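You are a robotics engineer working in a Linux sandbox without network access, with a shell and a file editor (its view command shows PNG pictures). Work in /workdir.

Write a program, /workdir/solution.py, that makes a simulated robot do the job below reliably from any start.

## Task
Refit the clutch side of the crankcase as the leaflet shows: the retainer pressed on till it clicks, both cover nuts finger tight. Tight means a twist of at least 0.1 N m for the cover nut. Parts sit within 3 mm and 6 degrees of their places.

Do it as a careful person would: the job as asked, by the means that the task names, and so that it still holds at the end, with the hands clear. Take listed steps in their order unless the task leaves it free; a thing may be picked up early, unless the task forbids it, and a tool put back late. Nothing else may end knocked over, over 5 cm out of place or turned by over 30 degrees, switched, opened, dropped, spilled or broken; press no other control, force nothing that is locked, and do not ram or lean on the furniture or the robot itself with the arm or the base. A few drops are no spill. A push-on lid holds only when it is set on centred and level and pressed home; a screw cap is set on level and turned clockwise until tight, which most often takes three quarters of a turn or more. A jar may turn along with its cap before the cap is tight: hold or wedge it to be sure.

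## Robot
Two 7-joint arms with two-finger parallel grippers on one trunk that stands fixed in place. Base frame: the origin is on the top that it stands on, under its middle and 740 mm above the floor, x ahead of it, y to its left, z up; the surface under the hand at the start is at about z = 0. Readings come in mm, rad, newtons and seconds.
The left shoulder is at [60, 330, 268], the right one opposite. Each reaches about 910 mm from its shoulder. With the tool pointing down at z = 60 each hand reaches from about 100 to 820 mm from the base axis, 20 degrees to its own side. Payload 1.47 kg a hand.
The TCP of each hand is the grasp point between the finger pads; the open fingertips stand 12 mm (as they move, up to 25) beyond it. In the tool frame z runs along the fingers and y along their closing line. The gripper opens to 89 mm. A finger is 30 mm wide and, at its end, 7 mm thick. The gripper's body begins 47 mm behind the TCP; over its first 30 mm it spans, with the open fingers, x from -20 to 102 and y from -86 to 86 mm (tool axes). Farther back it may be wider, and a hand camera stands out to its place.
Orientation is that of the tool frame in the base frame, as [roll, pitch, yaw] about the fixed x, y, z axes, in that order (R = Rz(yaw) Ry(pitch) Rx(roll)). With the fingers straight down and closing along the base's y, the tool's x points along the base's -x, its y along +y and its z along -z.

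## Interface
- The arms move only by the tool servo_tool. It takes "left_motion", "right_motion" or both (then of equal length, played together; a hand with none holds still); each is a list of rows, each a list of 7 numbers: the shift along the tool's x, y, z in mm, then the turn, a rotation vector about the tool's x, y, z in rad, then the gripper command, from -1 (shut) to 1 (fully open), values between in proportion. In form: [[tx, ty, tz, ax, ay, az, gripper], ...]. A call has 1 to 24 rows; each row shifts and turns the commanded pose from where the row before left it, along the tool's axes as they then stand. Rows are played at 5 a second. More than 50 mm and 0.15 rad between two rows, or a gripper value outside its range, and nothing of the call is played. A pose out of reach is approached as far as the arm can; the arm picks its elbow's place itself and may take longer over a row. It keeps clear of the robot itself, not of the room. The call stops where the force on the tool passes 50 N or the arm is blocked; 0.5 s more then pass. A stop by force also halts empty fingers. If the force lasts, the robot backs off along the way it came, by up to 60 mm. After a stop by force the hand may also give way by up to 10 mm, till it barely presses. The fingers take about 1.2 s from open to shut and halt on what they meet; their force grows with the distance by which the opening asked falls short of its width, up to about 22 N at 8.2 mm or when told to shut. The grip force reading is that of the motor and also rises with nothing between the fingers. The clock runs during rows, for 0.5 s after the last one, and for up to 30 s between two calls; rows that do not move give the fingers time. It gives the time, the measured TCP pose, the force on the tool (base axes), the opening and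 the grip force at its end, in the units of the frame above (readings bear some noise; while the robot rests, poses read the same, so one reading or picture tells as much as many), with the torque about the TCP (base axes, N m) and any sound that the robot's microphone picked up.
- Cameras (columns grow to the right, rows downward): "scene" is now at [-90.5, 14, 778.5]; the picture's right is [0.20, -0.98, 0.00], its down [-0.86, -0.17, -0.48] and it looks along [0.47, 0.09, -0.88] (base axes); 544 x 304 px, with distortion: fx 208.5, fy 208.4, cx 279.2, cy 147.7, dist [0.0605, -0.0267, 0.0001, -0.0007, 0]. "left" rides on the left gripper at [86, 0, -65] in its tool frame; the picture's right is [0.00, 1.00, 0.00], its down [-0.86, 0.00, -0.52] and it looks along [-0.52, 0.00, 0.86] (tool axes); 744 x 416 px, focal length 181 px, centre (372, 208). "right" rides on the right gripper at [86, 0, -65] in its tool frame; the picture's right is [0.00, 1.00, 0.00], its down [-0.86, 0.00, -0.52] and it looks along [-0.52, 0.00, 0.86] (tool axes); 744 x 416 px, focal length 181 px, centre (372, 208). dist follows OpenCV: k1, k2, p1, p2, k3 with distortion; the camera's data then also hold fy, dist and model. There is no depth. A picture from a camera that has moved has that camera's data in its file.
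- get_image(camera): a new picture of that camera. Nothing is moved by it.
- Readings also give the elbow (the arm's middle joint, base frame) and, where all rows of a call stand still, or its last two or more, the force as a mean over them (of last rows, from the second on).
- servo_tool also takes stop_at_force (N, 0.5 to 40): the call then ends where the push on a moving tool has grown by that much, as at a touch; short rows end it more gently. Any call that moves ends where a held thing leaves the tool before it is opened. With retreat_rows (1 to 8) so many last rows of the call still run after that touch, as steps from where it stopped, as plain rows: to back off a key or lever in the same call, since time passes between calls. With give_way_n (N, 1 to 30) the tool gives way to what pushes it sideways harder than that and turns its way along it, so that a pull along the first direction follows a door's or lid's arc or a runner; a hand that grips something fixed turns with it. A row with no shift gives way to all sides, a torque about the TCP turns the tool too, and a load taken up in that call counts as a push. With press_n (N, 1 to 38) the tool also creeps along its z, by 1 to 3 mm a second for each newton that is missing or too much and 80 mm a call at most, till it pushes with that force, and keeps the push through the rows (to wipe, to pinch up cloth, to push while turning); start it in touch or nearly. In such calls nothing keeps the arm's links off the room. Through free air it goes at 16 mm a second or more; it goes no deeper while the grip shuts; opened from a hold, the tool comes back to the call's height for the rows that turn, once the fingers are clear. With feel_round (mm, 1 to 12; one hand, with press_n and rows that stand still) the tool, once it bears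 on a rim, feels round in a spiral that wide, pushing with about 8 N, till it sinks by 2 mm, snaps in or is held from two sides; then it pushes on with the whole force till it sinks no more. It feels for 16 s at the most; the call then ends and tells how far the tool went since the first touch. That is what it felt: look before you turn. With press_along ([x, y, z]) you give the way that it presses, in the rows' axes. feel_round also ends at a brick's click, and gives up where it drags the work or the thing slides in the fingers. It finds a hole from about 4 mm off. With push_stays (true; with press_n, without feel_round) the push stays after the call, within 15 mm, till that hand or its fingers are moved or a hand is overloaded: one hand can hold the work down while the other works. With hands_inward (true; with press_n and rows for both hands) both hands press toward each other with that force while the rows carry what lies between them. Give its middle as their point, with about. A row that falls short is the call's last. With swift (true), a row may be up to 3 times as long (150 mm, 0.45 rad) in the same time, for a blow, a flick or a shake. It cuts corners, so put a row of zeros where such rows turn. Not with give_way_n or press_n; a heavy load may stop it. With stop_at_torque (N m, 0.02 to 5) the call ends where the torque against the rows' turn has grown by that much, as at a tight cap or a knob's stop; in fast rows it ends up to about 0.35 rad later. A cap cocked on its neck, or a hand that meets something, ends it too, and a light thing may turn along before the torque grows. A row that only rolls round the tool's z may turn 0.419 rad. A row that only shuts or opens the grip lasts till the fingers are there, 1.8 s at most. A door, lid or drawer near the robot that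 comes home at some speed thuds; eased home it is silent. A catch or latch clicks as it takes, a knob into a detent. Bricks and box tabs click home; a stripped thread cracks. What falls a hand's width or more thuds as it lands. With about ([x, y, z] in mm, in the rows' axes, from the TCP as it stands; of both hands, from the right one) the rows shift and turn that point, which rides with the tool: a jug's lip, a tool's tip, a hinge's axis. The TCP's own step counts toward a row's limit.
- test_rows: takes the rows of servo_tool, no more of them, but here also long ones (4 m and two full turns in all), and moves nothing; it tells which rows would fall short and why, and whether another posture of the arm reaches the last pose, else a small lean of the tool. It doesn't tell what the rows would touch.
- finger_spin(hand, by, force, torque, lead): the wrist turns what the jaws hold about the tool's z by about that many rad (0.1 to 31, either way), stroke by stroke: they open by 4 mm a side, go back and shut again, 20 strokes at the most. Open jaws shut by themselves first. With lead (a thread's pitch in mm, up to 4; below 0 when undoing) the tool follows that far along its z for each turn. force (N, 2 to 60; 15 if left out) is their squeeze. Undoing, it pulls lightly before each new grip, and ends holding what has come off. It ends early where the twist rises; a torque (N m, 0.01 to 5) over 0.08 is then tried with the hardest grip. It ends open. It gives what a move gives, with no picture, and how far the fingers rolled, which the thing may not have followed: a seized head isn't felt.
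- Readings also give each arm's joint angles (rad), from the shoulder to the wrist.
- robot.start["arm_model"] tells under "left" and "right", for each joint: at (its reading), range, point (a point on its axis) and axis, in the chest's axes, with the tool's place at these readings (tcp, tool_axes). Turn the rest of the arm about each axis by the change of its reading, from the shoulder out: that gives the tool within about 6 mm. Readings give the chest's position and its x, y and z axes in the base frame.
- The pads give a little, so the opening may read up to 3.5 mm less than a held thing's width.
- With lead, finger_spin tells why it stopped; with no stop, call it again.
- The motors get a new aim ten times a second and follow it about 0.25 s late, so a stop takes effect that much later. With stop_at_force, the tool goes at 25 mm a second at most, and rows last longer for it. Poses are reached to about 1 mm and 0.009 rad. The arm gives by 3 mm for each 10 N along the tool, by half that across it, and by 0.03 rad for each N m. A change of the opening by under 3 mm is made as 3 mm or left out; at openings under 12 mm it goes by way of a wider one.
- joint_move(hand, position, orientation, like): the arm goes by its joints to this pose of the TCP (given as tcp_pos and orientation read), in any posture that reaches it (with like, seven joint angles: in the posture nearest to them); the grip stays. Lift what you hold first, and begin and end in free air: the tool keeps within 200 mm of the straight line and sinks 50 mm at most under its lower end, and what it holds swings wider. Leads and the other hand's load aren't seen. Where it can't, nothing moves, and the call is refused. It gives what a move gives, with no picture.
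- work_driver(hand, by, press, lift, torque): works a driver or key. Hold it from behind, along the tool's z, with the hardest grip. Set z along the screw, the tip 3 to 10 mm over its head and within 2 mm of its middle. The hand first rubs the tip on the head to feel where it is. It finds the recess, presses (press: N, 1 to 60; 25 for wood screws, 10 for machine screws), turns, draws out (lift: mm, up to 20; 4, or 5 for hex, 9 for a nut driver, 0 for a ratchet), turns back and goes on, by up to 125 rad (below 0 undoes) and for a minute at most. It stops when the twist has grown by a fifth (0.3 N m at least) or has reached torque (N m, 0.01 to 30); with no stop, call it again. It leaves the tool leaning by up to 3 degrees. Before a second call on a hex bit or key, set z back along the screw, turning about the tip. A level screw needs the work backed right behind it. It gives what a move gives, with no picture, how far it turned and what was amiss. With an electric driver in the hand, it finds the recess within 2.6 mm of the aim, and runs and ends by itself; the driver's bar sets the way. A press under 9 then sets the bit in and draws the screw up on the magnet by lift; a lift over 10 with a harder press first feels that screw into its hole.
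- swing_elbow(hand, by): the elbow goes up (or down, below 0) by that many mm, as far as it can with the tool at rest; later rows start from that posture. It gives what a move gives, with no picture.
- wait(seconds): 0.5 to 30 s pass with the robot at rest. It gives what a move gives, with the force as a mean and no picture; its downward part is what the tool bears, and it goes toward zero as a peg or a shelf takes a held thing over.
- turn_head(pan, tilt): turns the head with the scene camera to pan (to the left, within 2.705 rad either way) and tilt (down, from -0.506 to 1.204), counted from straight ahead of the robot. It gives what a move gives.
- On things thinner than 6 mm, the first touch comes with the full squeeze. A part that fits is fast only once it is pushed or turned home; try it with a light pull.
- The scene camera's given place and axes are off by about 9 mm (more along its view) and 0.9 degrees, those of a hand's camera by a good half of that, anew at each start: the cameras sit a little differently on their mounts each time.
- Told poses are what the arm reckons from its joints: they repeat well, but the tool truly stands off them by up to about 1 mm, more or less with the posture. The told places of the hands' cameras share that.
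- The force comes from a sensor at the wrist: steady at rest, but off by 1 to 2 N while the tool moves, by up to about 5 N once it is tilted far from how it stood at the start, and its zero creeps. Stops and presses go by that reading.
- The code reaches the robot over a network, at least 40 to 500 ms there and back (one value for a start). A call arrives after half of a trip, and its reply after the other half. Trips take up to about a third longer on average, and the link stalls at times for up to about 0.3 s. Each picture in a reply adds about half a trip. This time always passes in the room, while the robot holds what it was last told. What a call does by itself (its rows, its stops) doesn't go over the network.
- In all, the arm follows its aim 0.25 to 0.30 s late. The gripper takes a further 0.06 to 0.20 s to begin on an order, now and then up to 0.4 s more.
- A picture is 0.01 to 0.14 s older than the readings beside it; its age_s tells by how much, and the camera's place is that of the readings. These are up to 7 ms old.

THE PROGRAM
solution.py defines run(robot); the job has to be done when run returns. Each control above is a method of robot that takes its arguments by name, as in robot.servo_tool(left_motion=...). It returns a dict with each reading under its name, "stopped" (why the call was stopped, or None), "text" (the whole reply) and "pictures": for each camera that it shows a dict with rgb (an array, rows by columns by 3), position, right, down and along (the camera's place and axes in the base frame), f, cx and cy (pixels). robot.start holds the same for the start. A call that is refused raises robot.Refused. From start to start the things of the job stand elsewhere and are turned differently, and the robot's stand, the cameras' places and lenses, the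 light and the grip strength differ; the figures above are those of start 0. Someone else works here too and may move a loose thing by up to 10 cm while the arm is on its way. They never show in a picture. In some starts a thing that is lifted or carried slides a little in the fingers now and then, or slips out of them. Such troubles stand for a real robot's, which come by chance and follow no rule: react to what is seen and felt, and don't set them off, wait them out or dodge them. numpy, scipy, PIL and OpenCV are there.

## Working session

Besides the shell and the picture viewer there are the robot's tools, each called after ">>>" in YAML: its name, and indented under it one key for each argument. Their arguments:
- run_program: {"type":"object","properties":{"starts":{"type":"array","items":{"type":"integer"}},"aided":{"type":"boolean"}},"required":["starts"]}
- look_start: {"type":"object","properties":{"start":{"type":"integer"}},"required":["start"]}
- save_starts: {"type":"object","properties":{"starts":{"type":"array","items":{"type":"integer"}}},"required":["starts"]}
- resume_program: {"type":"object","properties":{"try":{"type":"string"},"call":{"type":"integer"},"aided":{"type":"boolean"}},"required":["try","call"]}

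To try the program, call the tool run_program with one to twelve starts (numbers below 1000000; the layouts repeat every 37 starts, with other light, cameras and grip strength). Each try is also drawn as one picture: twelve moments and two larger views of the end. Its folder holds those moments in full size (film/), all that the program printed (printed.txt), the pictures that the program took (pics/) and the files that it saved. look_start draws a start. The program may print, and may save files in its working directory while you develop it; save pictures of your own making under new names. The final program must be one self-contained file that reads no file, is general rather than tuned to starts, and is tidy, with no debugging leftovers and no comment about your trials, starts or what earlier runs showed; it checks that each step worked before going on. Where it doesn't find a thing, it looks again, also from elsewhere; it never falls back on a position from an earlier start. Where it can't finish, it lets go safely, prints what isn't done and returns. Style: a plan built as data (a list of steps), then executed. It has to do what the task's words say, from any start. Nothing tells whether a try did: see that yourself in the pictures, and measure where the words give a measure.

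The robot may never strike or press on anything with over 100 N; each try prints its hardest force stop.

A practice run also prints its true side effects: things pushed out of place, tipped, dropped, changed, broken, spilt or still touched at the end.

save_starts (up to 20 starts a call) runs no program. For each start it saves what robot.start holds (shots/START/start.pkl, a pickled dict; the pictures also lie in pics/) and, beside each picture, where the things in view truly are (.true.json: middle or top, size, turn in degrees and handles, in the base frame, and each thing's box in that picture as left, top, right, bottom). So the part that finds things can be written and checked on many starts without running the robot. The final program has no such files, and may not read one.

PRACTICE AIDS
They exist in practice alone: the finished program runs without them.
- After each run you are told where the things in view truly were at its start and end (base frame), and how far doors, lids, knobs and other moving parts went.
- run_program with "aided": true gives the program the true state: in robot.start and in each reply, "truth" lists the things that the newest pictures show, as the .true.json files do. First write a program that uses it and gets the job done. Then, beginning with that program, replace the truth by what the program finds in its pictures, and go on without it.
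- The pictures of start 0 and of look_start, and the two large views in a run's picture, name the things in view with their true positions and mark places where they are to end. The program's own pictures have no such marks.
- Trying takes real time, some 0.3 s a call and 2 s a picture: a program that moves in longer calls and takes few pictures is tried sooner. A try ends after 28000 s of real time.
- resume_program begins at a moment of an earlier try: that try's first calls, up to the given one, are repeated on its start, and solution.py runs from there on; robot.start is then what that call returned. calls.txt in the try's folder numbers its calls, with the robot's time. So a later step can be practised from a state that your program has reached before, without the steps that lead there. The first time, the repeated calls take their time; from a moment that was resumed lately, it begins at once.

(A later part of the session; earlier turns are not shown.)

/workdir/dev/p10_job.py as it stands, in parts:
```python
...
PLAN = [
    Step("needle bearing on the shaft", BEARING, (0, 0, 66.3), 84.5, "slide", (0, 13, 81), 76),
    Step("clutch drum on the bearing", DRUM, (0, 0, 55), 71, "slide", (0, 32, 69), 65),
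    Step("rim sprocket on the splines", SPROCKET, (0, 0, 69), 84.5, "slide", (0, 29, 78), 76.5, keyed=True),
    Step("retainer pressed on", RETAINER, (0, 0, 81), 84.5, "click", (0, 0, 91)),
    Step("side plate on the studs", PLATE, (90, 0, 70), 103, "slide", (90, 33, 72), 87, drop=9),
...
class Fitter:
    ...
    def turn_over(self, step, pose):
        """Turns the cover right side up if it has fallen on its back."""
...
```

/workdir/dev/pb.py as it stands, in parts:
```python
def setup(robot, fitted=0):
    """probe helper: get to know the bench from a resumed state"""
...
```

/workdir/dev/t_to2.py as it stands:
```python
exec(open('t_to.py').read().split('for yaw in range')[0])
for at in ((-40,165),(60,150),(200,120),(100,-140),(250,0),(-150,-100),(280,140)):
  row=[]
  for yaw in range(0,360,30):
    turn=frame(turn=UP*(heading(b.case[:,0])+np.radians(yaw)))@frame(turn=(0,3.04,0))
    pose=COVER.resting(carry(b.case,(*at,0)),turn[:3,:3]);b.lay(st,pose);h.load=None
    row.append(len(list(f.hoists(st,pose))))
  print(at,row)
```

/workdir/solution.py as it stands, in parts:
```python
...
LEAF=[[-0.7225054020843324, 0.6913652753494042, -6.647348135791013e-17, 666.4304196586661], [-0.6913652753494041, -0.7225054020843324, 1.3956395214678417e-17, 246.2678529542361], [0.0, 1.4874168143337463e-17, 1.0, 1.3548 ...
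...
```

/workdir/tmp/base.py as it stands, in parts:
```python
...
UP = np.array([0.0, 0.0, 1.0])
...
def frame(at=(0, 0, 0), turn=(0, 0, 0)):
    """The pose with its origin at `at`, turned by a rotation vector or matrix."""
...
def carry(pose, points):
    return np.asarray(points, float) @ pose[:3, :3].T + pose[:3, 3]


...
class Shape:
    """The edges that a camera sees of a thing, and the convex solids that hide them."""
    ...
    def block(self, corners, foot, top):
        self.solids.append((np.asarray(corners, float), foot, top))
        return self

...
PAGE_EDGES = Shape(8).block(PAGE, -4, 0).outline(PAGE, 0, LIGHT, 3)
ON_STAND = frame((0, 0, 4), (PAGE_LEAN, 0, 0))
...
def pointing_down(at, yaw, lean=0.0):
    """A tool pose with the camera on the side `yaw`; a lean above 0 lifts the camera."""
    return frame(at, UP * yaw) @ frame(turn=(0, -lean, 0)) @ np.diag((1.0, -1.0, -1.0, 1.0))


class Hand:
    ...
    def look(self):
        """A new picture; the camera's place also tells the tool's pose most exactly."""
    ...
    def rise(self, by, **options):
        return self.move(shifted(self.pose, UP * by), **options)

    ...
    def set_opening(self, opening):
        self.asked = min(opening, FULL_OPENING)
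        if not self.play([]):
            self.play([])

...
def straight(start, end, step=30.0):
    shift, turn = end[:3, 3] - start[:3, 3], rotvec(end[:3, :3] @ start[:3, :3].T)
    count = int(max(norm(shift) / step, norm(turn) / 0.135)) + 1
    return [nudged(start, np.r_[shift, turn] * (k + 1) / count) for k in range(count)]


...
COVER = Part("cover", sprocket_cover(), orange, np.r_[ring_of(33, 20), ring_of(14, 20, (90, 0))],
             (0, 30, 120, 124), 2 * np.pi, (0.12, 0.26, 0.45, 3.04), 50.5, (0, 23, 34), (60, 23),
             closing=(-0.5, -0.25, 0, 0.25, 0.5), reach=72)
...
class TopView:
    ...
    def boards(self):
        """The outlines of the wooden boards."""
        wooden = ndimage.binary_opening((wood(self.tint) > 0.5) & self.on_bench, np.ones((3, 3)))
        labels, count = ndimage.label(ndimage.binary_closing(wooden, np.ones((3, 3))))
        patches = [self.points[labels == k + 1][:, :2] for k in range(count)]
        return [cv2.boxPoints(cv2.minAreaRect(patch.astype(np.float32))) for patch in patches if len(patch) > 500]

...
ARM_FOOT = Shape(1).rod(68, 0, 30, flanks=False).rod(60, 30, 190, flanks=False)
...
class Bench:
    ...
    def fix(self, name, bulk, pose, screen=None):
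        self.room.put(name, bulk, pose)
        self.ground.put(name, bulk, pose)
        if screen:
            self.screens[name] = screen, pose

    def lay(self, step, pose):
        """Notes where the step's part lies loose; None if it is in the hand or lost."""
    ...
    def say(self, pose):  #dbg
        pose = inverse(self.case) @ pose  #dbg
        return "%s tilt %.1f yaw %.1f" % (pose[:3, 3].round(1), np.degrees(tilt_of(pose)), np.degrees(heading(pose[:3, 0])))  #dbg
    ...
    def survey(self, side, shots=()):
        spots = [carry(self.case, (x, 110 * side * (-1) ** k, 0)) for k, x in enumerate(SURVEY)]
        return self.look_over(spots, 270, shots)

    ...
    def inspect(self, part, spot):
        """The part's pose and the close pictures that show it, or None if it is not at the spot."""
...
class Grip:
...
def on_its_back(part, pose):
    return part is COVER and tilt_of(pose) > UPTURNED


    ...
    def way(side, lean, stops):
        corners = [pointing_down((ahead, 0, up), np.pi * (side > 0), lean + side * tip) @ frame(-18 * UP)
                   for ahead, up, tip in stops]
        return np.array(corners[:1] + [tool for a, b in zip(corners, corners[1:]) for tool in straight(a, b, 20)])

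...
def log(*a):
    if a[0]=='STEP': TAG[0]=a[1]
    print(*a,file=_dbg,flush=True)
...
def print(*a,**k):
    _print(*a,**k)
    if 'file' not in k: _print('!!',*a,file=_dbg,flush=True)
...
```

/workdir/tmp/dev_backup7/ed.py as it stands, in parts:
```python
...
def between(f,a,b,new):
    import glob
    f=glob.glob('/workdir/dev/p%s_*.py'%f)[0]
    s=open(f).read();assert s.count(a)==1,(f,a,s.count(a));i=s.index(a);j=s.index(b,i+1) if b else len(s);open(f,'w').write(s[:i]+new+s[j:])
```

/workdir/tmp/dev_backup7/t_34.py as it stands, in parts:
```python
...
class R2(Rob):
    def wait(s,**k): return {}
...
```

```bash
cd /workdir/runs/066*; cut -c1-220 debug.txt | grep -v "grip?\|comb\|shove?" | head -70; sed -n 440,530p calls.txt | cut -c1-140
```

```text
  raise elbow [-0.13 -0.67  0.45  2.81  0.45  0.7  -0.33] 686.1521462620296
  raised [-0.01 -0.65  0.32  2.82  0.32  0.67 -0.24] 700.2867649327746
  raise elbow [ 0.11 -1.41  0.17  2.95  0.17  1.59 -0.23] 829.2505563149614
  raised [ 0.26 -1.39  0.07  2.95  0.07  1.58 -0.1 ] 855.0530373163749
seen cover on the studs [ 45.7 171.8  37.3] tilt 174.1 yaw -18.6
seen first cover nut tight [205.6 193.2   0.6] tilt 0.0 yaw 158.2
seen second cover nut tight [264.1 117.   -0. ] tilt 0.0 yaw 163.9
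STEP cover on the studs 999
  inspect cover 0.1 0.14 [ 37.3 174.3  14.2] tilt 8.0 yaw 169.7
  inspect cover 0.46 0.57 [ 45.8 172.4  37.5] tilt 174.1 yaw -18.5
  inspect cover 0.59 0.7 [ 46.2 172.3  37.7] tilt 173.9 yaw -18.7
  hoists [0.35 0.45 0.35 0.36 0.04 0.04 0.13  inf 0.35 0.43 0.36 0.36 0.04 0.04 0.2   inf]
  again [-0.01  0.44 -0.62] 0.42
  shut 58.8 [-0.05  0.12  0.24] [-0.2 -0.2  0.4]
  again [-0.18 -0.06 -0.04] 0.55
  held [ 99.56  -0.16 -36.13]
  hoisted 58.8 [ 0.1 -0.4 -1.6] None
  raise elbow [ 1.6  -1.05 -0.47  2.86 -0.39  1.01 -0.11] 754.9214550646202
  raised [ 1.25 -0.96 -0.15  2.88  0.    0.94 -0.43] 799.8461005886892
  lay down [416.  -8.   0.] tilt 0.0 yaw 44.8 58.8
  turned 58.4 [-0.1  0.   0.5] None
  inspect cover 0.03 0.07 [492.9  93.6  41. ] tilt 26.1 yaw -130.5
  inspect cover 0.46 0.57 [597.7 174.9  37.3] tilt 174.3 yaw -134.8
  inspect cover 0.61 0.71 [597.5 174.6  37.3] tilt 174.2 yaw -134.8
  hoists [ inf  inf  inf  inf 0.   0.    inf  inf  inf  inf  inf  inf 0.07 0.04  inf  inf]
  again [-0.11 -0.17 -0.19] 0.42
  shut 58.8 [-0.25 -0.03  0.  ] [ 0.2 -0.6  0.2]
  again [0.3  0.11 0.01] 0.48
  held [ 99.73  -0.37 -36.35]
  hoisted 58.8 [ 0.  -0.4 -1.6] None
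  lay down [444.  20.   0.] tilt 0.0 yaw 74.8 58.8
  turned 58.1 [ 0.  -0.1 -0.2] None
  inspect cover 0.03 0.03 [476.2 158.6   2.5] tilt 0.5 yaw -115.1
  inspect cover 0.44 0.55 [510.2 269.7  37.4] tilt 174.1 yaw -106.1
  inspect cover 0.61 0.74 [510.2 269.6  37.2] tilt 174.1 yaw -106.1
  hoists [ inf  inf  inf  inf 0.   0.    inf  inf  inf  inf  inf  inf 0.14 0.07  inf  inf]
  again [ 0.16 -0.13 -0.1 ] 0.41
  shut 58.8 [-0.22 -0.51  0.14] [ 0.  -0.3  0.6]
  again [ 0.53 -0.05 -0.11] 0.51
  held [ 99.67   0.22 -35.68]
  hoisted 58.8 [ 0.  -0.3 -1.3] None
  lay down [472.  76.   0.] tilt 0.0 yaw 104.8 58.8
  turned 58.4 [-0.3 -0.2 -0.1] None
  inspect cover 0.04 0.04 [437.7 213.1   1.8] tilt 0.1 yaw -67.9
  inspect cover 0.45 0.56 [406.7 324.6  37.3] tilt 174.3 yaw -75.7
  inspect cover 0.61 0.75 [406.5 324.5  37. ] tilt 174.0 yaw -75.7
  hoists [0.46 0.62 0.46 0.46 0.01 0.01 0.17  inf 0.46 0.56 0.46 0.46 0.05 0.04 0.52  inf]
  again [ 0.21 -0.29  0.07] 0.39
  shut 58.4 [0.1  0.35 0.25] [-0.2  0.1  0.7]
  again [ 0.16 -0.45 -0.26] 0.48
  held [100.05  -0.16 -36.27]
  hoisted 58.4 [-0.2 -0.4 -1.2] None
  lay down [472.  76.   0.] tilt 0.0 yaw 104.8 58.4
  turned 58.1 [-0.8 -0.3  0.6] None
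  inspect cover 0.04 0.04 [442.2 215.1   9.6] tilt 0.1 yaw -76.0
  inspect cover 0.46 0.57 [403.6 327.3  37.3] tilt 174.3 yaw -74.6
  inspect cover 0.62 0.76 [403.5 327.1  37.1] tilt 174.1 yaw -74.7
  hoists [0.45 0.6  0.45 0.45 0.01 0.01 0.16  inf 0.45 0.55 0.45 0.46 0.04 0.03 0.49  inf]
  again [-0.07 -0.29 -0.41] 0.39
  shut 58.8 [ 0.15 -0.37 -0.38] [ 0.1 -0.9  0.6]
  again [ 0.41  0.29 -0.04] 0.51
  held [ 99.46  -0.33 -36.55]
  hoisted 58.8 [ 0.  -0.4 -1.1] None
  lay down [472.  76.   0.] tilt 0.0 yaw 104.8 58.8
  turned 0.0 [0.3 0.  2.5] stopped in row 10 (left hand): the force on the tool changed by as much as was asked; the commanded pose now lies on the row's line, as far along as the tool got
  inspect cover 0.43 0.54 [441.3 181.3  38. ] tilt 174.1 yaw -78.5
  inspect cover 0.58 0.7 [441.5 181.2  37.8] tilt 174.1 yaw -78.6
  hoists [0.42  inf 0.42 0.42 0.02 0.02  inf  inf 0.42  inf 0.42 0.42 0.02 0.02  inf  inf]
  again [ 0.08  0.1  -0.57] 0.4
  shut 58.8 [-0.23 -0.62  0.29] [-0.4 -0.1  0.7]
440 941.5 s get_image
441 952.2 s test_rows
442 954.7 s servo_tool
443 955.0 s get_image
444 959.7 s test_rows
445 964.4 s servo_tool
446 964.7 s get_image
447 966.2 s wait
448 966.6 s get_image
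449 967.1 s get_image
450 968.8 s servo_tool
451 969.3 s test_rows
452 973.6 s servo_tool
453 973.9 s get_image
454 974.4 s test_rows
455 977.5 s servo_tool
456 977.9 s get_image
457 978.4 s test_rows
458 981.3 s servo_tool
459 981.6 s get_image
460 982.1 s test_rows
461 985.2 s servo_tool
462 985.6 s get_image
463 986.1 s test_rows
464 989.0 s servo_tool
465 990.3 s swing_elbow
466 990.6 s get_image
467 991.2 s test_rows
468 993.9 s servo_tool
469 995.2 s swing_elbow
470 995.5 s get_image
471 996.0 s test_rows
472 999.1 s servo_tool
473 999.5 s get_image
474 1028.7 s test_rows
475 1033.4 s servo_tool
476 1033.7 s get_image
477 1039.0 s test_rows
478 1042.1 s servo_tool
479 1042.5 s get_image
480 1043.0 s test_rows
481 1045.5 s servo_tool
482 1045.8 s get_image
483 1046.3 s test_rows
484 1048.8 s servo_tool
485 1049.2 s get_image
486 1075.8 s test_rows
487 1077.5 s servo_tool
488 1077.8 s get_image
489 1081.9 s test_rows
490 1087.0 s servo_tool
491 1087.4 s get_image
492 1095.9 s test_rows
493 1101.7 s servo_tool
494 1102.7 s servo_tool
495 1103.1 s get_image
496 1105.2 s servo_tool
497 1107.1 s servo_tool
498 1109.4 s servo_tool
499 1111.3 s servo_tool
500 1111.7 s get_image
501 1120.5 s servo_tool
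502 1121.2 s test_rows
503 1126.8 s servo_tool
504 1128.2 s swing_elbow
505 1139.0 s servo_tool
506 1140.9 s servo_tool
507 1142.8 s servo_tool
508 1143.2 s test_rows
509 1146.7 s servo_tool
510 1147.1 s get_image
511 1151.2 s test_rows
512 1152.9 s servo_tool
513 1153.3 s get_image
514 1153.8 s test_rows
515 1156.1 s servo_tool
516 1156.4 s get_image
517 1157.0 s test_rows
518 1159.0 s servo_tool
519 1159.4 s get_image
520 1162.8 s test_rows
521 1167.9 s servo_tool
522 1168.2 s get_image
523 1172.4 s test_rows
524 1177.5 s servo_tool
525 1177.8 s get_image
526 1185.2 s test_rows
527 1190.3 s servo_tool
528 1190.6 s get_image
529 1192.8 s servo_tool
530 1194.7 s servo_tool
```

```bash
cd /workdir/dev; cat ../tmp/pr8.py; cat probe2.py; cat pb.py; cat t_to.py; cat ed.py
```

```text
def run(robot):
    global MOST_TRIES
    MOST_TRIES = 3
    go_on(robot, 5, 6, (-40, 159, 10))
"""probe2.py run file: solution.py = debug build + constants of that run + pb.py + the file's run()"""
import sys,subprocess,os,pickle
from vw import *
from p10_job import *
run=sys.argv[1];cache='/workdir/tmp/const_%s.txt'%run
if not os.path.exists(cache):
    S=shots(run);eye=S[-1].hand.eye;grey=S[-1].hand.grey
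    for x in S[:3]: x.hand.eye=eye
    case=max(map(find_crankcase,S[:3]),key=lambda m:m[0])[1];case=refine(CASE,case,S[:3],(3,3,0,0,0,.02))
    for x in S[:3]: x.hand.grey=grey
    leaf=find_leaflet(case,S[:3])[1]
    open(cache,'w').write('CASE_AT=%r\nEYE=%r\nGREY=%r\nLEAF=%r\nGREEN=%r\n'%((case[:3,3].tolist(),float(heading(case[:,0]))),eye.tolist(),np.array(grey).tolist(),leaf.tolist(),np.array(bench_tint(case,S[:3])).tolist()))
    print(case[:3,3],np.degrees(heading(case[:,0])),leaf[:3,3])
subprocess.run(['python','build.py','/workdir/tmp/base.py'],cwd='/workdir/dev')
open('/workdir/solution.py','w').write(open('/workdir/tmp/base.py').read()+'\n'+open(cache).read()+open('/workdir/dev/pb.py').read()+'\n'+open(sys.argv[2]).read())
def setup(robot, fitted=0):
    """probe helper: get to know the bench from a resumed state"""
    robot.start.update(robot.wait(seconds=0.5))
    robot.start["pictures"] = {n: robot.get_image(camera=n)["pictures"][n] for n in SIDES}
    robot.start["arm_model"] = {"left": {"point": [0, [60, 330, 0]]}, "right": {"point": [0, [60, -330, 0]]}}
    b = Bench(robot); h = b.hand = b.worker = b.hands[0]; b.helper = b.hands[1]
    b.case = frame(CASE_AT[0], UP * CASE_AT[1]); h.eye = np.array(EYE); h.grey = np.array(GREY)
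    h.wall = b.helper.wall = b.case @ frame((0, 500, 0)); b.room.put("wall", WALL, h.wall)
    b.fix("case", crankcase_bulk(), b.case, CASE)
    b.room.put("leaflet", leaflet_bulk(), np.array(LEAF))
    b.green = np.array(GREEN)
    f = Fitter(robot, b)
    for st in PLAN[:fitted]:
        f.fitted[st] = b.case @ frame(st.seat); b.fix(st, st.part.shape, f.fitted[st], st.part.shape)
    b.work_with(h); h.asked = h.opening
    return b, f
def go_on(robot, fitted, last, where):
    """probe helper: fits steps fitted..last-1; the first one's part is near `where` (case frame)"""
    b, f = setup(robot, fitted); h = b.hand
    h.load = None; h.rise(40)
    b.screens.update({e.name: (ARM_FOOT, frame(e.shoulder * (1, 1, 0))) for e in b.hands}, leaflet=(PAGE_EDGES, np.array(LEAF) @ ON_STAND))
    b.view = b.survey(1)
    for k, outline in enumerate(b.view.boards()):
        b.fix(("board", k), Shape(1).block(outline, 0, 10), np.eye(4))
    for part in PARTS:
        waiting = [s for s in PLAN[fitted:] if s.part is part]
        for s, pose in zip(waiting, b.sightings(b.view, part, b.room, 7 if part is NUT else 1 if part.oblong else 3) if waiting else []):
            b.lay(s, pose); log("seen", s.name, b.say(pose))
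    if where: b.lay(PLAN[fitted], b.case @ frame(where))
    print([s.name for s in f.work_through(PLAN[:last])], round(h.reply["time"]))
from off import *
import time
b,f,m=bench(16);h=b.hand
st=PLAN[5]
for s in PLAN[:5]:
    b.lay(s,None);b.fix(s,s.part.shape,b.case@frame(s.seat),s.part.shape)
h.joints=np.zeros(7);h.opening=h.asked=54
class Done(Exception): pass
def travel(hand,end,*a,**k): print('   travel',b.say(end));raise Done
b.room.travel=travel
VERB[0]=False
for yaw in range(0,360,30):
    turn=frame(turn=UP*(heading(b.case[:,0])+np.radians(yaw)))@frame(turn=(0,3.04,0))
    pose=COVER.resting(carry(b.case,(-40,165,0)),turn[:3,:3])
    b.lay(st,pose);h.load=None
    h.pose=pointing_down(carry(b.case,(0,0,170)),heading(b.case[:3,3]-h.shoulder));h.joints[6]=0
    ws=list(f.hoists(st,pose));print(yaw,len(ws))
    t=time.time()
    if not ws:
        try: print('   shove',f.shove(st,pose))
        except Done: pass
    for up,down in ws[:2]:
        b.lay(st,None);h.pose=up[-1];h.load=Load(COVER,inverse(down[0])@HANGING,45);h.joints[6]=h.sense*h.to_arm(h.pose)[3]
        try: f.lay_down(st,shifted(down,14*UP))
        except Done: pass
        except Mishap as e: print('   ',e)
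    print('   %.1f s'%(time.time()-t))
def sub(f,a,b):
    import glob
    f=glob.glob('/workdir/dev/p%s_*.py'%f)[0]
    s=open(f).read();assert s.count(a)==1,(f,a,s.count(a));open(f,'w').write(s.replace(a,b))
def between(f,a,b,new):
    import glob
    f=glob.glob('/workdir/dev/p%s_*.py'%f)[0]
    s=open(f).read();assert s.count(a)==1,(f,a,s.count(a));i=s.index(a);j=s.index(b,i+1) if b else len(s);open(f,'w').write(s[:i]+new+s[j:])
```

```bash
cd /workdir/dev; export OMP_NUM_THREADS=1; python - <<'EOF'
from ed import *
between(9,'    def way(side, lean, stops):','@lru_cache\ndef touches','''    def way(side, lean, stops):
        corners = [pointing_down((ahead, 0, up), np.pi * (side > 0), lean + side * tip) @ frame(-18 * UP)
                   for ahead, up, tip in stops]
        return np.array(corners[:1] + [tool for a, b in zip(corners, corners[1:]) for tool in straight(a, b, 20)])

    arc = [(176 * np.cos(pitch) - 22, 176 * np.sin(pitch) - 2, 1.2) for pitch in np.linspace(1.1, 0.2, 10)]
    return [(way(side, lean, [(0, 0, 0), (35, 185, 0)]), way(side, lean, [(35, 185, 0), (35, 185, 1.2), *arc]))
            for side, lean in ((1, -0.3), (-1, 0.3), (1, 0), (-1, 0.55))]


''')
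EOF
python t_to2.py 2>&1 | tail -8
cat > ../tmp/pr8.py <<'EOF'
def run(robot):
    global MOST_TRIES
    MOST_TRIES = 1
    b, f = setup(robot, 5); h = b.hand
    h.load = None; h.rise(40)
    b.screens.update({e.name: (ARM_FOOT, frame(e.shoulder * (1, 1, 0))) for e in b.hands}, leaflet=(PAGE_EDGES, np.array(LEAF) @ ON_STAND))
    b.view = b.survey(1)
    for k, outline in enumerate(b.view.boards()):
        b.fix(("board", k), Shape(1).block(outline, 0, 10), np.eye(4))
    for s, at in zip(PLAN[6:], ((205.6, 193.2, 0), (264.1, 117, 0))):
        b.lay(s, b.case @ frame(at))
    st = PLAN[5]
    b.lay(st, b.case @ frame((46.2, 172.3, 37.7), UP * np.radians(-18.7)) @ frame(turn=(np.pi, 0, 0)))
    pose, shots = b.inspect(COVER, carry(b.loose[st], COVER.middle))
    b.lay(st, pose)
    print(f.turn_over(st, pose))
    spot = carry(b.loose[st], COVER.middle)
    found = b.inspect(COVER, spot)
    print(found and b.say(found[0]))
EOF
python probe2.py 063_start1052 ../tmp/pr8.py
```

```text
(-40, 165) [3, 4, 0, 1, 0, 0, 4, 0, 0, 0, 0, 0]
(60, 150) [4, 0, 0, 0, 0, 1, 4, 1, 0, 0, 0, 1]
(200, 120) [4, 0, 0, 0, 0, 3, 4, 4, 4, 0, 0, 4]
(100, -140) [2, 4, 4, 4, 0, 0, 0, 0, 0, 0, 0, 0]
(250, 0) [0, 0, 0, 0, 0, 1, 4, 4, 4, 2, 0, 0]
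(-150, -100) [1, 4, 4, 4, 3, 0, 0, 0, 0, 1, 1, 1]
(280, 140) [4, 3, 1, 0, 1, 4, 4, 4, 4, 2, 0, 4]
2193 lines
```

>>> resume_program:
  try: "063_start1052"
  call: 446

```text
start 1052: the program crashed; ended at 1036 s after 43 calls; force stops 0; side effects: none; picture: runs/067_start1052/film.png
truly, at the start (base frame, mm): needle bearing middle [644.0, 302.0, 7.0], turned -69.0 degrees; clutch drum middle [359.0, 427.0, 13.0], turned 20.0 degrees; rim sprocket middle [749.0, 442.0, 4.0], turned -101.0 degrees; steel side plate middle [234.0, 270.0, 23.0], turned -161.0 degrees; sprocket cover middle [344.0, -13.0, 18.0], turned -49.0 degrees; push-on retainer middle [387.0, 161.0, 5.0], turned -5.0 degrees; cover nut middle [457.0, 107.0, 6.0], turned 87.0 degrees; cover nut middle [362.0, 120.0, 6.0], turned -90.0 degrees; clutch leaflet middle [733.0, 176.0, 133.0], turned -136.0 degrees; square parts board middle [624.0, 528.0, 8.0], turned -135.0 degrees
truly, at the end (base frame, mm): clutch drum middle [464.0, 390.0, 68.0], turned -75.0 degrees; steel side plate middle [401.0, 326.0, 71.0], turned -135.0 degrees; sprocket cover middle [523.0, 223.0, 16.0], turned -150.0 degrees; cover nut middle [457.0, 107.0, 6.0], turned 87.0 degrees; cover nut middle [362.0, 120.0, 6.0], turned -90.0 degrees; clutch leaflet middle [733.0, 176.0, 133.0], turned -136.0 degrees; narrow parts board middle [193.0, 256.0, 11.0], turned -161.0 degrees; square parts board middle [624.0, 528.0, 8.0], turned -135.0 degrees
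Traceback (most recent call last):
  File "solution.py", line 2246, in run
    print(f.turn_over(st, pose))
          ~~~~~~~~~~~^^^^^^^^^^
  File "solution.py", line 1809, in turn_over
    hand.play(up[1:], stop_at_force=12)
    ~~~~~~~~~^^^^^^^^^^^^^^^^^^^^^^^^^^
  File "solution.py", line 735, in play
    raise Mishap("it slipped out of the fingers")
<run_path>.Mishap: it slipped out of the fingers
```

```bash
cd /workdir/runs/067*; cut -c1-220 debug.txt | tail; tail -12 calls.txt; sed -n '/def play/,/def sink/p' /workdir/dev/p4_hand.py
```

```text
  raised [ 0.26 -1.39  0.07  2.95  0.07  1.57 -0.11] 854.4946723304284
  raise elbow [ 0.68 -0.86  0.33  2.92  0.37  0.78 -0.27] 802.3355333443781
  raised [ 0.81 -0.84  0.19  2.93  0.22  0.75 -0.15] 797.8360038507958
  inspect cover 0.61 0.72 [ 46.1 172.2  34.1] tilt 175.4 yaw -18.5
  inspect cover 0.68 0.75 [ 46.7 172.2  34.7] tilt 174.1 yaw -18.5
  hoists [0.45 0.14 0.35  inf]
  again [ 0.77 -0.09 -1.07] 0.53
  shut 56.0 [-0.12 -0.47  0.99] [ 0.  -0.5  0.3]
  again [-0.56  0.88 -0.06] 0.42
  held [113.08  -1.43  31.  ]
478 1010.4 s test_rows
479 1013.3 s servo_tool
480 1013.6 s get_image
481 1021.4 s test_rows
482 1024.7 s servo_tool
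483 1025.0 s get_image
484 1027.0 s servo_tool
485 1028.9 s servo_tool
486 1031.2 s servo_tool
487 1033.1 s servo_tool
488 1033.4 s get_image
489 1036.3 s servo_tool
    def play(self, poses, rest=1, **options):
        """Runs through the poses and rests for some rows. Tells whether it got to the end."""
        poses = list(poses) or [self.pose]
        rows = self.rows(poses + poses[-1:] * rest)
        for first in range(0, len(rows), 24):
            self.note(self.robot.servo_tool(**{self.name + "_motion": rows[first:first + 24]}, **options))
            if self.load and not self.holds():
                raise Mishap("it slipped out of the fingers")
            if self.reply["stopped"] or "out of reach" in self.reply["text"]:
                return False
        return norm(self.pose[:3, 3] - poses[-1][:3, 3]) < 8 and np.abs(self.pose - poses[-1])[:3, :3].max() < 0.06

    def follow(self, poses, rest):
        """Plays a route; where the elbow can reach the wall, bit by bit and with an eye on it."""
        while self.room_at(self.shoulder) < UPPER_ARM:
            if self.room_at(self.elbow) < min(self.posture(self.pose[None])[0][0] - 10, 45):
                self.raise_elbow(0)
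            room = self.room_at(self.elbow)
            count = max(int(room / 25), 1)
            if count >= len(poses):
                break
            if not self.play(poses[:count], 0) or self.room_at(self.elbow) < min(room, 0):
                log("  elbow at the wall", room, self.room_at(self.elbow))  #dbg
                return False
            poses = poses[count:]
        return self.play(poses, rest)

    def holds(self):
        return self.opening > self.load.width - 5 and "left the tool" not in self.reply["text"]

    def move(self, end, step=30.0, rest=1, **options):
        return self.play(straight(self.pose, end, step), rest, **options)

    def rise(self, by, **options):
        return self.move(shifted(self.pose, UP * by), **options)

    def sink(self, end, step=1.5, force=4.0):
```

View /workdir/runs/067_start1052/film.png

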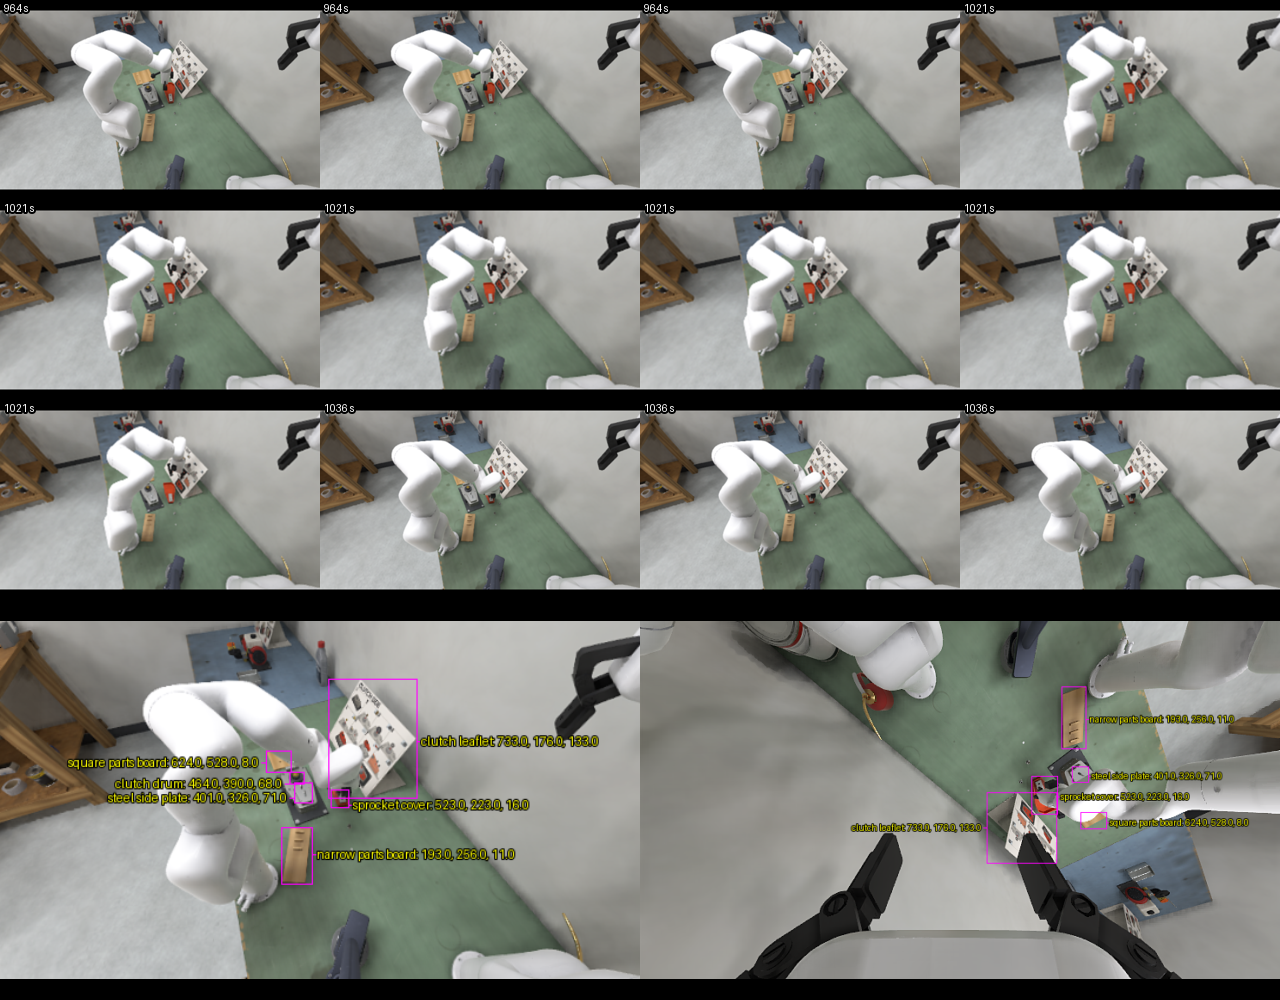

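```bash
cd /workdir/runs/067*; ls -la; tail -c 1500 log.stream | strings | tail -20; ls pics | tail -4
```

```text
total 11028
drwxr-xr-x   4 agent agent     4096 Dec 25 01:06 .
drwxr-xr-x 183 agent agent     4096 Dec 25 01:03 ..
-rw-r--r--   1 agent agent    10909 Jan  1  1970 calls.txt
-rw-r--r--   1 agent agent      751 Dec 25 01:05 debug.txt
drwxr-xr-x   2 agent agent     4096 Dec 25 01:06 film
-rw-r--r--   1 agent agent   910321 Jan  1  1970 film.png
-rw-r--r--   1 agent agent 10221024 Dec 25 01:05 log.stream
drwxr-xr-x   2 agent agent     4096 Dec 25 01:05 pics
-rw-r--r--   1 agent agent      622 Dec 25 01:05 printed.txt
-rw-r--r--   1 agent agent   117704 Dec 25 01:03 solution.py
535_left.json
535_left.png
540_left.json
540_left.pngbash: strings: command not found
```

```bash
cd /workdir/dev; cat vw.py | head -40; python - <<'EOF'
import re
s=open('/workdir/runs/067_start1052/log.stream','rb').read()
for m in list(re.finditer(rb'time: [0-9.]+',s))[-3:]:
    print(s[m.start()-300:m.start()+900].decode('latin1').encode('ascii','ignore').decode()[:1200]);print('-----')
EOF
```

```text
"""vw.py run tag-substring first count [point in base coords] : crops of logged pictures"""
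import sys,glob
from data import *
def shots(run):
    L=readlog(glob.glob('/workdir/runs/%s*'%run)[0]);out=[]
    for l in L:
        h=H();h.eye=l['eye'];h.grey=l.get('grey',np.zeros(3));x=mkshot(h,l['told'],l['rgb'],l['opening']);x.tag=l['tag'];x.time=l['time'];x.held=l.get('held');x.opening=l['opening'];out.append(x)
    return out
if __name__=='__main__':
    S=[x for x in shots(sys.argv[1]) if float(sys.argv[2])<=x.time<=float(sys.argv[3])];ims=[]
    c=eval(sys.argv[4]) if len(sys.argv)>4 else None;mm=float(sys.argv[5]) if len(sys.argv)>5 else 60
    for x in S:
        if c is not None and (carry(inverse(x.camera),c)[2]<20 or norm(x.camera[:3,3]-c)>(float(sys.argv[6]) if len(sys.argv)>6 else 260)): continue
        im=crop(x,np.array(c,float),mm,360) if c is not None else cv2.resize(x.rgb.astype(np.uint8),(558,312))
        cv2.putText(im,'%.0f'%x.time,(3,15),0,.5,(255,0,0),1);ims.append(im)
    mont(ims[:12],4 if c is not None else 3,'tmp/a.png')
```

```bash
cd /workdir/dev; export OMP_NUM_THREADS=1; cat > ../tmp/pr8.py <<'EOF'
def run(robot):
    b, f = setup(robot, 5); h = b.hand
    h.load = None; h.rise(40)
    b.screens.update({e.name: (ARM_FOOT, frame(e.shoulder * (1, 1, 0))) for e in b.hands}, leaflet=(PAGE_EDGES, np.array(LEAF) @ ON_STAND))
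    b.view = b.survey(1)
    for k, outline in enumerate(b.view.boards()):
        b.fix(("board", k), Shape(1).block(outline, 0, 10), np.eye(4))
    for s, at in zip(PLAN[6:], ((205.6, 193.2, 0), (264.1, 117, 0))):
        b.lay(s, b.case @ frame(at))
    st = PLAN[5]
    b.lay(st, b.case @ frame((46.2, 172.3, 37.7), UP * np.radians(-18.7)) @ frame(turn=(np.pi, 0, 0)))
    last = b.loose[st]
    for k in range(3):
        found = b.inspect(COVER, carry(last, COVER.middle))
        print("found", found and b.say(found[0]))
        if not found or not on_its_back(COVER, found[0]): break
        last = found[0]
        b.lay(st, last)
        try:
            print(f.turn_over(st, last))
            last = b.loose[st]
        except Mishap as e:
            print(e, b.say(h.pose), h.opening, h.reply["text"][:400])
            h.look(); h.load = None; b.lay(st, last); h.set_opening(75); h.rise(60)
EOF
python probe2.py 063_start1052 ../tmp/pr8.py
```

```text
2193 lines
```

>>> resume_program:
  try: "063_start1052"
  call: 446

```text
start 1052: the program ran to its end; ended at 1064 s after 51 calls; force stops 0; side effects: none; picture: runs/068_start1052/film.png
truly, at the start (base frame, mm): needle bearing middle [644.0, 302.0, 7.0], turned -69.0 degrees; clutch drum middle [359.0, 427.0, 13.0], turned 20.0 degrees; rim sprocket middle [749.0, 442.0, 4.0], turned -101.0 degrees; steel side plate middle [234.0, 270.0, 23.0], turned -161.0 degrees; sprocket cover middle [344.0, -13.0, 18.0], turned -49.0 degrees; push-on retainer middle [387.0, 161.0, 5.0], turned -5.0 degrees; cover nut middle [457.0, 107.0, 6.0], turned 87.0 degrees; cover nut middle [362.0, 120.0, 6.0], turned -90.0 degrees; clutch leaflet middle [733.0, 176.0, 133.0], turned -136.0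 degrees; square parts board middle [624.0, 528.0, 8.0], turned -135.0 degrees
truly, at the end (base frame, mm): clutch drum middle [464.0, 390.0, 68.0], turned -75.0 degrees; rim sprocket middle [464.0, 390.0, 73.0], turned -75.0 degrees; steel side plate middle [401.0, 326.0, 71.0], turned -135.0 degrees; sprocket cover middle [169.0, -124.0, 16.0], turned 92.0 degrees; push-on retainer middle [465.0, 390.0, 86.0], turned -48.0 degrees; cover nut middle [457.0, 107.0, 6.0], turned 87.0 degrees; cover nut middle [362.0, 120.0, 6.0], turned -90.0 degrees; narrow parts board middle [193.0, 256.0, 11.0], turned -161.0 degrees
found [ 46.8 172.2  34.6] tilt 174.2 yaw -18.5
True
found None
```

```bash
cd /workdir/runs/068*; cut -c1-260 debug.txt | tail -12; tail -22 calls.txt
```

```text
  again [0.35 0.45 3.03] 0.53
  shut 56.3 [-0.07  0.07  0.7 ] [-0.4 -0.8  0.2]
  again [-0.3   0.49 -0.02] 0.45
  held [112.64  -0.73  31.27]
  hoisted 56.3 [ 0.  -0.5 -1.9] None
  raise elbow [ 1.53 -1.03 -0.42  2.87 -0.32  0.98 -0.17] 765.7248016857034
  raised [ 1.32 -0.97 -0.22  2.88 -0.08  0.94 -0.37] 791.8659356534837
  lay down [416.  -8.   0.] tilt 0.0 yaw 44.8 56.3
  turned 55.3 [-0.2 -0.4 -0.3] None
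!! True
  inspect cover 0.03 0.07 [495.1  90.   35. ] tilt 26.7 yaw -131.7
!! found None
476 1005.0 s get_image
477 1007.6 s test_rows
478 1010.7 s servo_tool
479 1011.1 s get_image
480 1016.5 s test_rows
481 1019.6 s servo_tool
482 1019.9 s get_image
483 1021.9 s servo_tool
484 1023.8 s servo_tool
485 1026.1 s servo_tool
486 1028.5 s servo_tool
487 1028.9 s get_image
488 1037.6 s servo_tool
489 1038.2 s test_rows
490 1043.8 s servo_tool
491 1045.2 s swing_elbow
492 1056.0 s servo_tool
493 1057.9 s servo_tool
494 1059.8 s servo_tool
495 1060.2 s test_rows
496 1063.7 s servo_tool
497 1064.1 s get_image
```

View /workdir/runs/068_start1052/film.png

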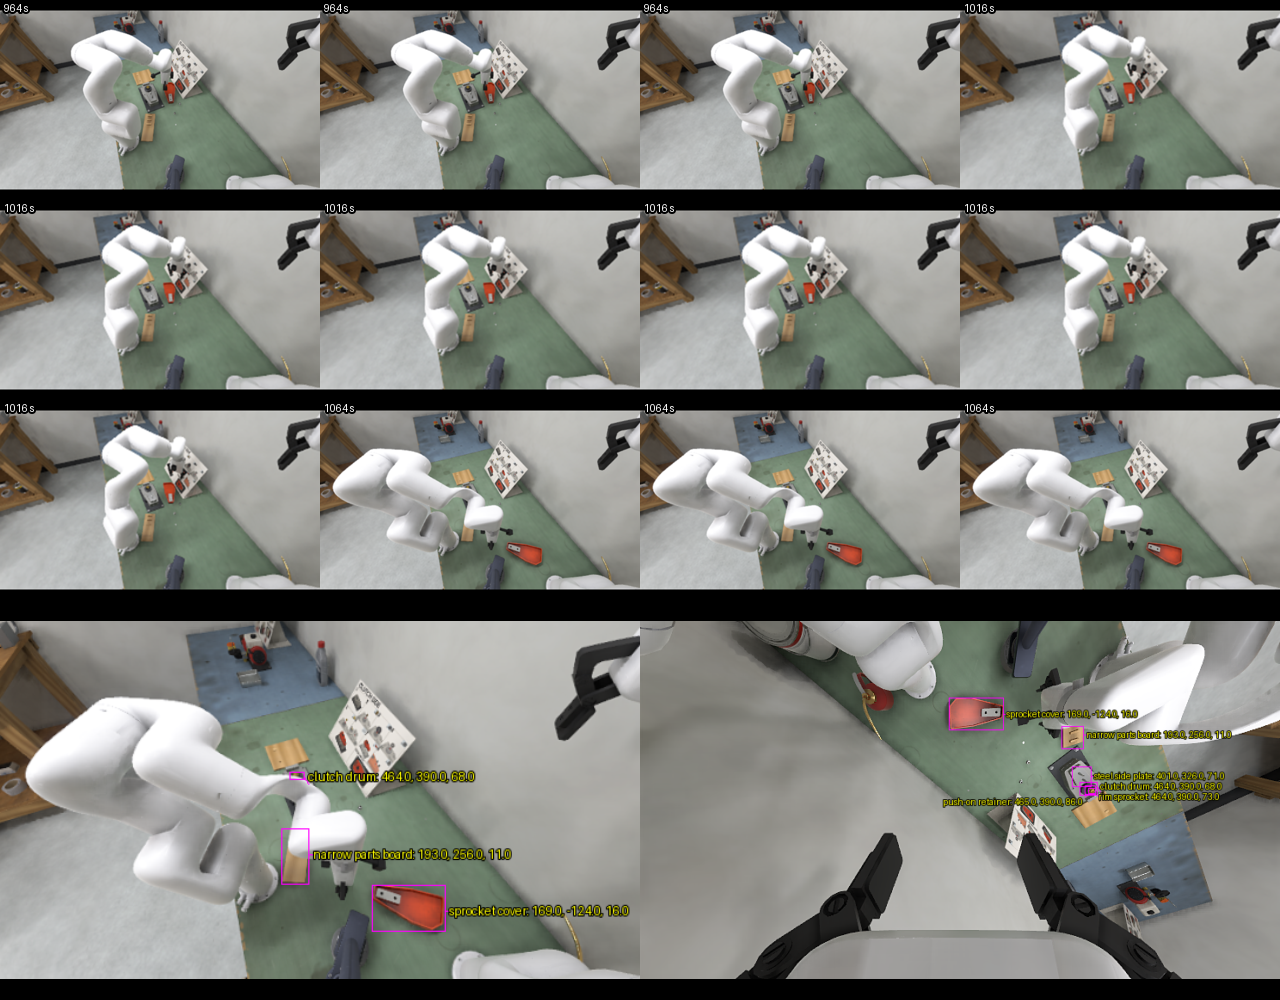

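```bash
cd /workdir/dev; sed -n '27,135p' p4_hand.py; sed -n '/def sink/,$p' p4_hand.py
```

```text
class Hand:
    def __init__(self, robot, name, screens):
        self.robot, self.name, start = robot, name, robot.start
        self.sense = 1 if name == "left" else -1         # the arms' joints count as mirror images
        chest = frame(start["chest position"], np.transpose(start["chest axes"]))
        self.shoulder = carry(chest, start["arm_model"][name]["point"][1])
        self.eye, self.grey, self.offset = np.eye(4), np.zeros(3), np.zeros(3)
        self.asked, self.load = FULL_OPENING, None
        self.wall = None                     # a pose on the wall, with y pointing into it
        self.screens = screens               # by name: the shapes, with poses, that block the view
        self.note(start)
        self.first_bearing = self.state()[1]
        self.mount = MOUNT                   # the camera's told place, unless it is plainly told elsewhere
        told = carry(inverse(self.pose), start["pictures"][name]["position"])
        if norm(told - MOUNT[:3, 3]) > 1.4:
            self.mount = frame(told, MOUNT[:3, :3])

    def note(self, reply):
        def reading(what):
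            return np.array(reply[f"{self.name}_{what}"], float)

        turn = Rotation.from_euler("xyz", reading("orientation")).as_matrix()
        self.pose = frame(reading("tcp_pos") + self.offset, turn)
        self.opening, self.force = float(reading("gripper_width")), reading("wrist_force")
        self.elbow, self.joints, self.reply = reading("elbow"), reading("joint angles"), reply

    def look(self):
        """A new picture; the camera's place also tells the tool's pose most exactly."""
        shot = Shot(self, self.robot.get_image(camera=self.name)["pictures"][self.name], self.opening)
        self.offset += shot.tool[:3, 3] - self.pose[:3, 3]
        self.pose = shot.tool
        shot.screens = list(self.screens.values())
        if self.load:
            shot.screens.append((self.load.part.shape, self.pose @ self.load.held))
        return shot

    def to_arm(self, poses):
        """Poses as the arm sees them: radius, bearing and height from the shoulder's axis,
        the camera's turn from the outer side, and the tool's lean outward and sideways."""
        out = poses[..., :3, 3] - self.shoulder
        bearing = np.arctan2(out[..., 1], out[..., 0])
        x, z = poses[..., :3, 0], poses[..., :3, 2]
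        level = x[..., :2] + z[..., :2] * x[..., 2:] / (1.000001 - z[..., 2:])
        turn = wrap(np.arctan2(level[..., 1], level[..., 0]) - bearing)
        lean, way = np.arccos(np.clip(-z[..., 2], -1, 1)), np.arctan2(z[..., 1], z[..., 0]) - bearing
        return np.stack([norm(out[..., :2]), bearing, poses[..., 2, 3], turn,
                         lean * np.cos(way), lean * np.sin(way)], -1)

    def from_arm(self, state):
        radius, bearing, z, turn, outward, sideways = state
        local = frame((radius, 0, z), (sideways, -outward, 0)) @ pointing_down((0, 0, 0), turn)
        return frame((*self.shoulder[:2], 0), UP * bearing) @ local

    def wrist(self, poses):
        along = poses[..., :3, 2]
        on_axis = poses[..., :3, 3] - WRIST_BACK * along
        inward = (self.shoulder - poses[..., :3, 3]) * (1, 1, 0)
        aside = inward + (along - UP) * (inward * along).sum(-1, keepdims=True) / (along[..., 2:] - 1)
        return on_axis + WRIST_ASIDE * aside / norm(aside)[..., None]

    def posture(self, poses):
        """With the elbow upright: its room from the wall, and the sine of the wrist's bend."""
        out = self.wrist(poses) - self.shoulder
        span, level = norm(out), norm(out[:, :2])
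        rise = np.arctan2(out[:, 2], level) + np.arccos(
            np.clip((UPPER_ARM ** 2 + span ** 2 - FOREARM ** 2) / (2 * UPPER_ARM * span), -1, 1))
        ahead, forward = UPPER_ARM * np.cos(rise), out * (1, 1, 0) / level[:, None]
        slope = np.arctan2(out[:, 2] - UPPER_ARM * np.sin(rise), level - ahead) - FOREARM_DROOP
        bend = (poses[:, :3, 2] * forward).sum(1) * np.sin(slope) - poses[:, 2, 2] * np.cos(slope)
        return self.room_at(self.shoulder + forward * ahead[:, None]), bend

    def room_at(self, elbow):
        return -carry(inverse(self.wall), elbow)[..., 1] - ELBOW_BULK

    def strain(self, poses):
        """About 0 for poses that the arm takes with ease, infinite for those out of reach."""
        span, turn = norm(self.wrist(poses) - self.shoulder), np.abs(self.to_arm(poses)[..., 3])
        room, bend = self.posture(poses)
        cost = (np.maximum(190 - span, 0) / 70 + np.maximum(138 - span, 0) / 20 + np.maximum(span - 610, 0) / 50
                + 0.5 * (turn / MOST_TURN) ** 2 + 4 * np.maximum(0.33 - bend, 0))
        fits = (span > WRIST_NEAR) & (span < WRIST_FAR) & (turn < MOST_TURN) & (room > 5) & (bend > 0.12)
        return np.where(fits, cost, np.inf)

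    def state(self):
        """The present pose as the arm sees it, with the camera's turn counted as the wrist has it."""
        state, turn = self.to_arm(self.pose), self.sense * self.joints[6]
        state[3] = turn + wrap(state[3] - turn)
        return state

    def swing(self, end, tuck=None, step=30.0):
        """Poses from here to another round the shoulder, so the wrist never winds up.
        `tuck` gives a radius, and perhaps a turn of the camera, to keep on the way."""
        states = [self.state(), self.to_arm(end)]
        if tuck:
            states[1:1] = [np.array([tuck[0], state[1], max(state[2], 230), (*tuck, state[3])[1], 0, 0])
                           for state in states]
        poses = [self.pose]
        for a, b in zip(states, states[1:]):
            change = np.abs(b - a)
            length = norm(np.array([change[0], change[1] * max(a[0], b[0]), change[2]]))
            turn = abs(b[1] + b[3] - a[1] - a[3]) + norm(change[4:]) + change[1] * max(norm(a[4:]), norm(b[4:]))
            count = int(max(length / step, turn / 0.135)) + 1
            poses += [self.from_arm(a + (b - a) * (k + 1) / count) for k in range(count)]
        return np.array(poses)

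    def rows(self, poses):
        poses = [self.pose] + list(poses)
        steps = [inverse(a) @ b for a, b in zip(poses, poses[1:])]
        grip = float(np.clip(2 * self.asked / FULL_OPENING - 1, -1, 1))
    def sink(self, end, step=1.5, force=4.0):
        """Goes gently down to a pose. Tells whether it got there without a touch."""
        return self.pose[2, 3] < end[2, 3] or self.move(end, step, stop_at_force=force)

    def set_opening(self, opening):
        self.asked = min(opening, FULL_OPENING)
        if not self.play([]):
            self.play([])

    def raise_elbow(self, slack):
        """Brings the elbow back over the arm if it has swung out to the side."""
        across = np.cross(self.wrist(self.pose) - self.shoulder, UP)
        if abs((self.elbow - self.shoulder) @ across) > slack * norm(across):
            log("  raise elbow", self.joints, self.room_at(self.elbow))  #dbg
            self.note(self.robot.swing_elbow(hand=self.name, by=150))
            log("  raised", self.joints, self.room_at(self.elbow))  #dbg

    def wrist_flipped(self):
        return abs(self.joints[4]) > 1.9 or self.joints[5] < -0.1

    def wound_up(self):
        return abs(self.joints[2]) > 2.0 or self.wrist_flipped()

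    def unwind(self, pose):
        """Goes by the joints to a pose high over the bench, in the plainest posture."""
        like = [float(-self.sense * self.to_arm(pose)[1]), -0.2, 0, 1.7, 0, 1.7, 0]
        self.note(self.robot.joint_move(hand=self.name, position=pose[:3, 3].tolist(), like=like,
                                        orientation=Rotation.from_matrix(pose[:3, :3]).as_euler("xyz").tolist()))
        log("  unwound", self.joints)  #dbg


def straight(start, end, step=30.0):
    shift, turn = end[:3, 3] - start[:3, 3], rotvec(end[:3, :3] @ start[:3, :3].T)
    count = int(max(norm(shift) / step, norm(turn) / 0.135)) + 1
    return [nudged(start, np.r_[shift, turn] * (k + 1) / count) for k in range(count)]
```

```bash
cd /workdir/dev; export OMP_NUM_THREADS=1; cat > ../tmp/pr9.py <<'EOF'
def run(robot):
    robot.start.update(robot.wait(seconds=0.5))
    r = robot.start
    def say(tag, r):
        print(tag, r["left_gripper_width"], r["left_finger_force"], r["left_wrist_force"], r["left_torque"], r["stopped"])
        import cv2
        cv2.imwrite("sw_%s.png" % tag, robot.get_image(camera="left")["pictures"]["left"]["rgb"][..., ::-1])
    say("full", r)
    w = r["left_gripper_width"]
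    for less in (4.0, 1.0):
        g = 2 * (w - less) / 88.7 - 1
        robot.servo_tool(left_motion=[[0, 0, 0, 0, 0, 0, g]] * 8)
        say("%.0f" % less, robot.wait(seconds=0.5))
    robot.servo_tool(left_motion=[[0, 0, 0, 0, 0, 0, -1]] * 4)
    say("shut", robot.wait(seconds=0.5))
EOF
cp ../tmp/pr9.py ../solution.py; grep -n "FULL_OPENING =" p*.py
```

```text
p4_hand.py:6:FULL_OPENING = 89.0
```

>>> resume_program:
  try: "068_start1052"
  call: 488

```text
start 1052: the program ran to its end; ended at 1052 s after 11 calls; force stops 0; side effects: none; picture: runs/069_start1052/film.png
truly, at the start (base frame, mm): needle bearing middle [644.0, 302.0, 7.0], turned -69.0 degrees; clutch drum middle [359.0, 427.0, 13.0], turned 20.0 degrees; rim sprocket middle [749.0, 442.0, 4.0], turned -101.0 degrees; steel side plate middle [234.0, 270.0, 23.0], turned -161.0 degrees; sprocket cover middle [344.0, -13.0, 18.0], turned -49.0 degrees; push-on retainer middle [387.0, 161.0, 5.0], turned -5.0 degrees; cover nut middle [457.0, 107.0, 6.0], turned 87.0 degrees; cover nut middle [362.0, 120.0, 6.0], turned -90.0 degrees; clutch leaflet middle [733.0, 176.0, 133.0], turned -136.0 degrees; square parts board middle [624.0, 528.0, 8.0], turned -135.0 degrees
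truly, at the end (base frame, mm): clutch drum middle [464.0, 390.0, 68.0], turned -75.0 degrees; rim sprocket middle [464.0, 390.0, 73.0], turned -75.0 degrees; steel side plate middle [401.0, 326.0, 71.0], turned -135.0 degrees; sprocket cover middle [444.0, 159.0, 18.0], turned 20.0 degrees; push-on retainer middle [465.0, 390.0, 86.0], turned -48.0 degrees; cover nut middle [460.0, 104.0, 6.0], turned 85.0 degrees; clutch leaflet middle [733.0, 176.0, 133.0], turned -136.0 degrees; narrow parts board middle [193.0, 256.0, 11.0], turned -161.0 degrees; square parts board middle [624.0, 528.0, 8.0], turned -135.0 degrees
full 56.3 27.2 [0.1, -0.5, -1.9] [0.0, 0.12, 0.03] None
4 51.4 0.1 [-0.1, -0.5, -0.3] [0.05, -0.03, 0.03] None
1 55.6 0.1 [-0.1, -0.5, -0.2] [0.06, -0.02, 0.03] None
shut 0.0 22.9 [0.0, -0.7, -0.2] [0.08, -0.01, 0.04] None
```

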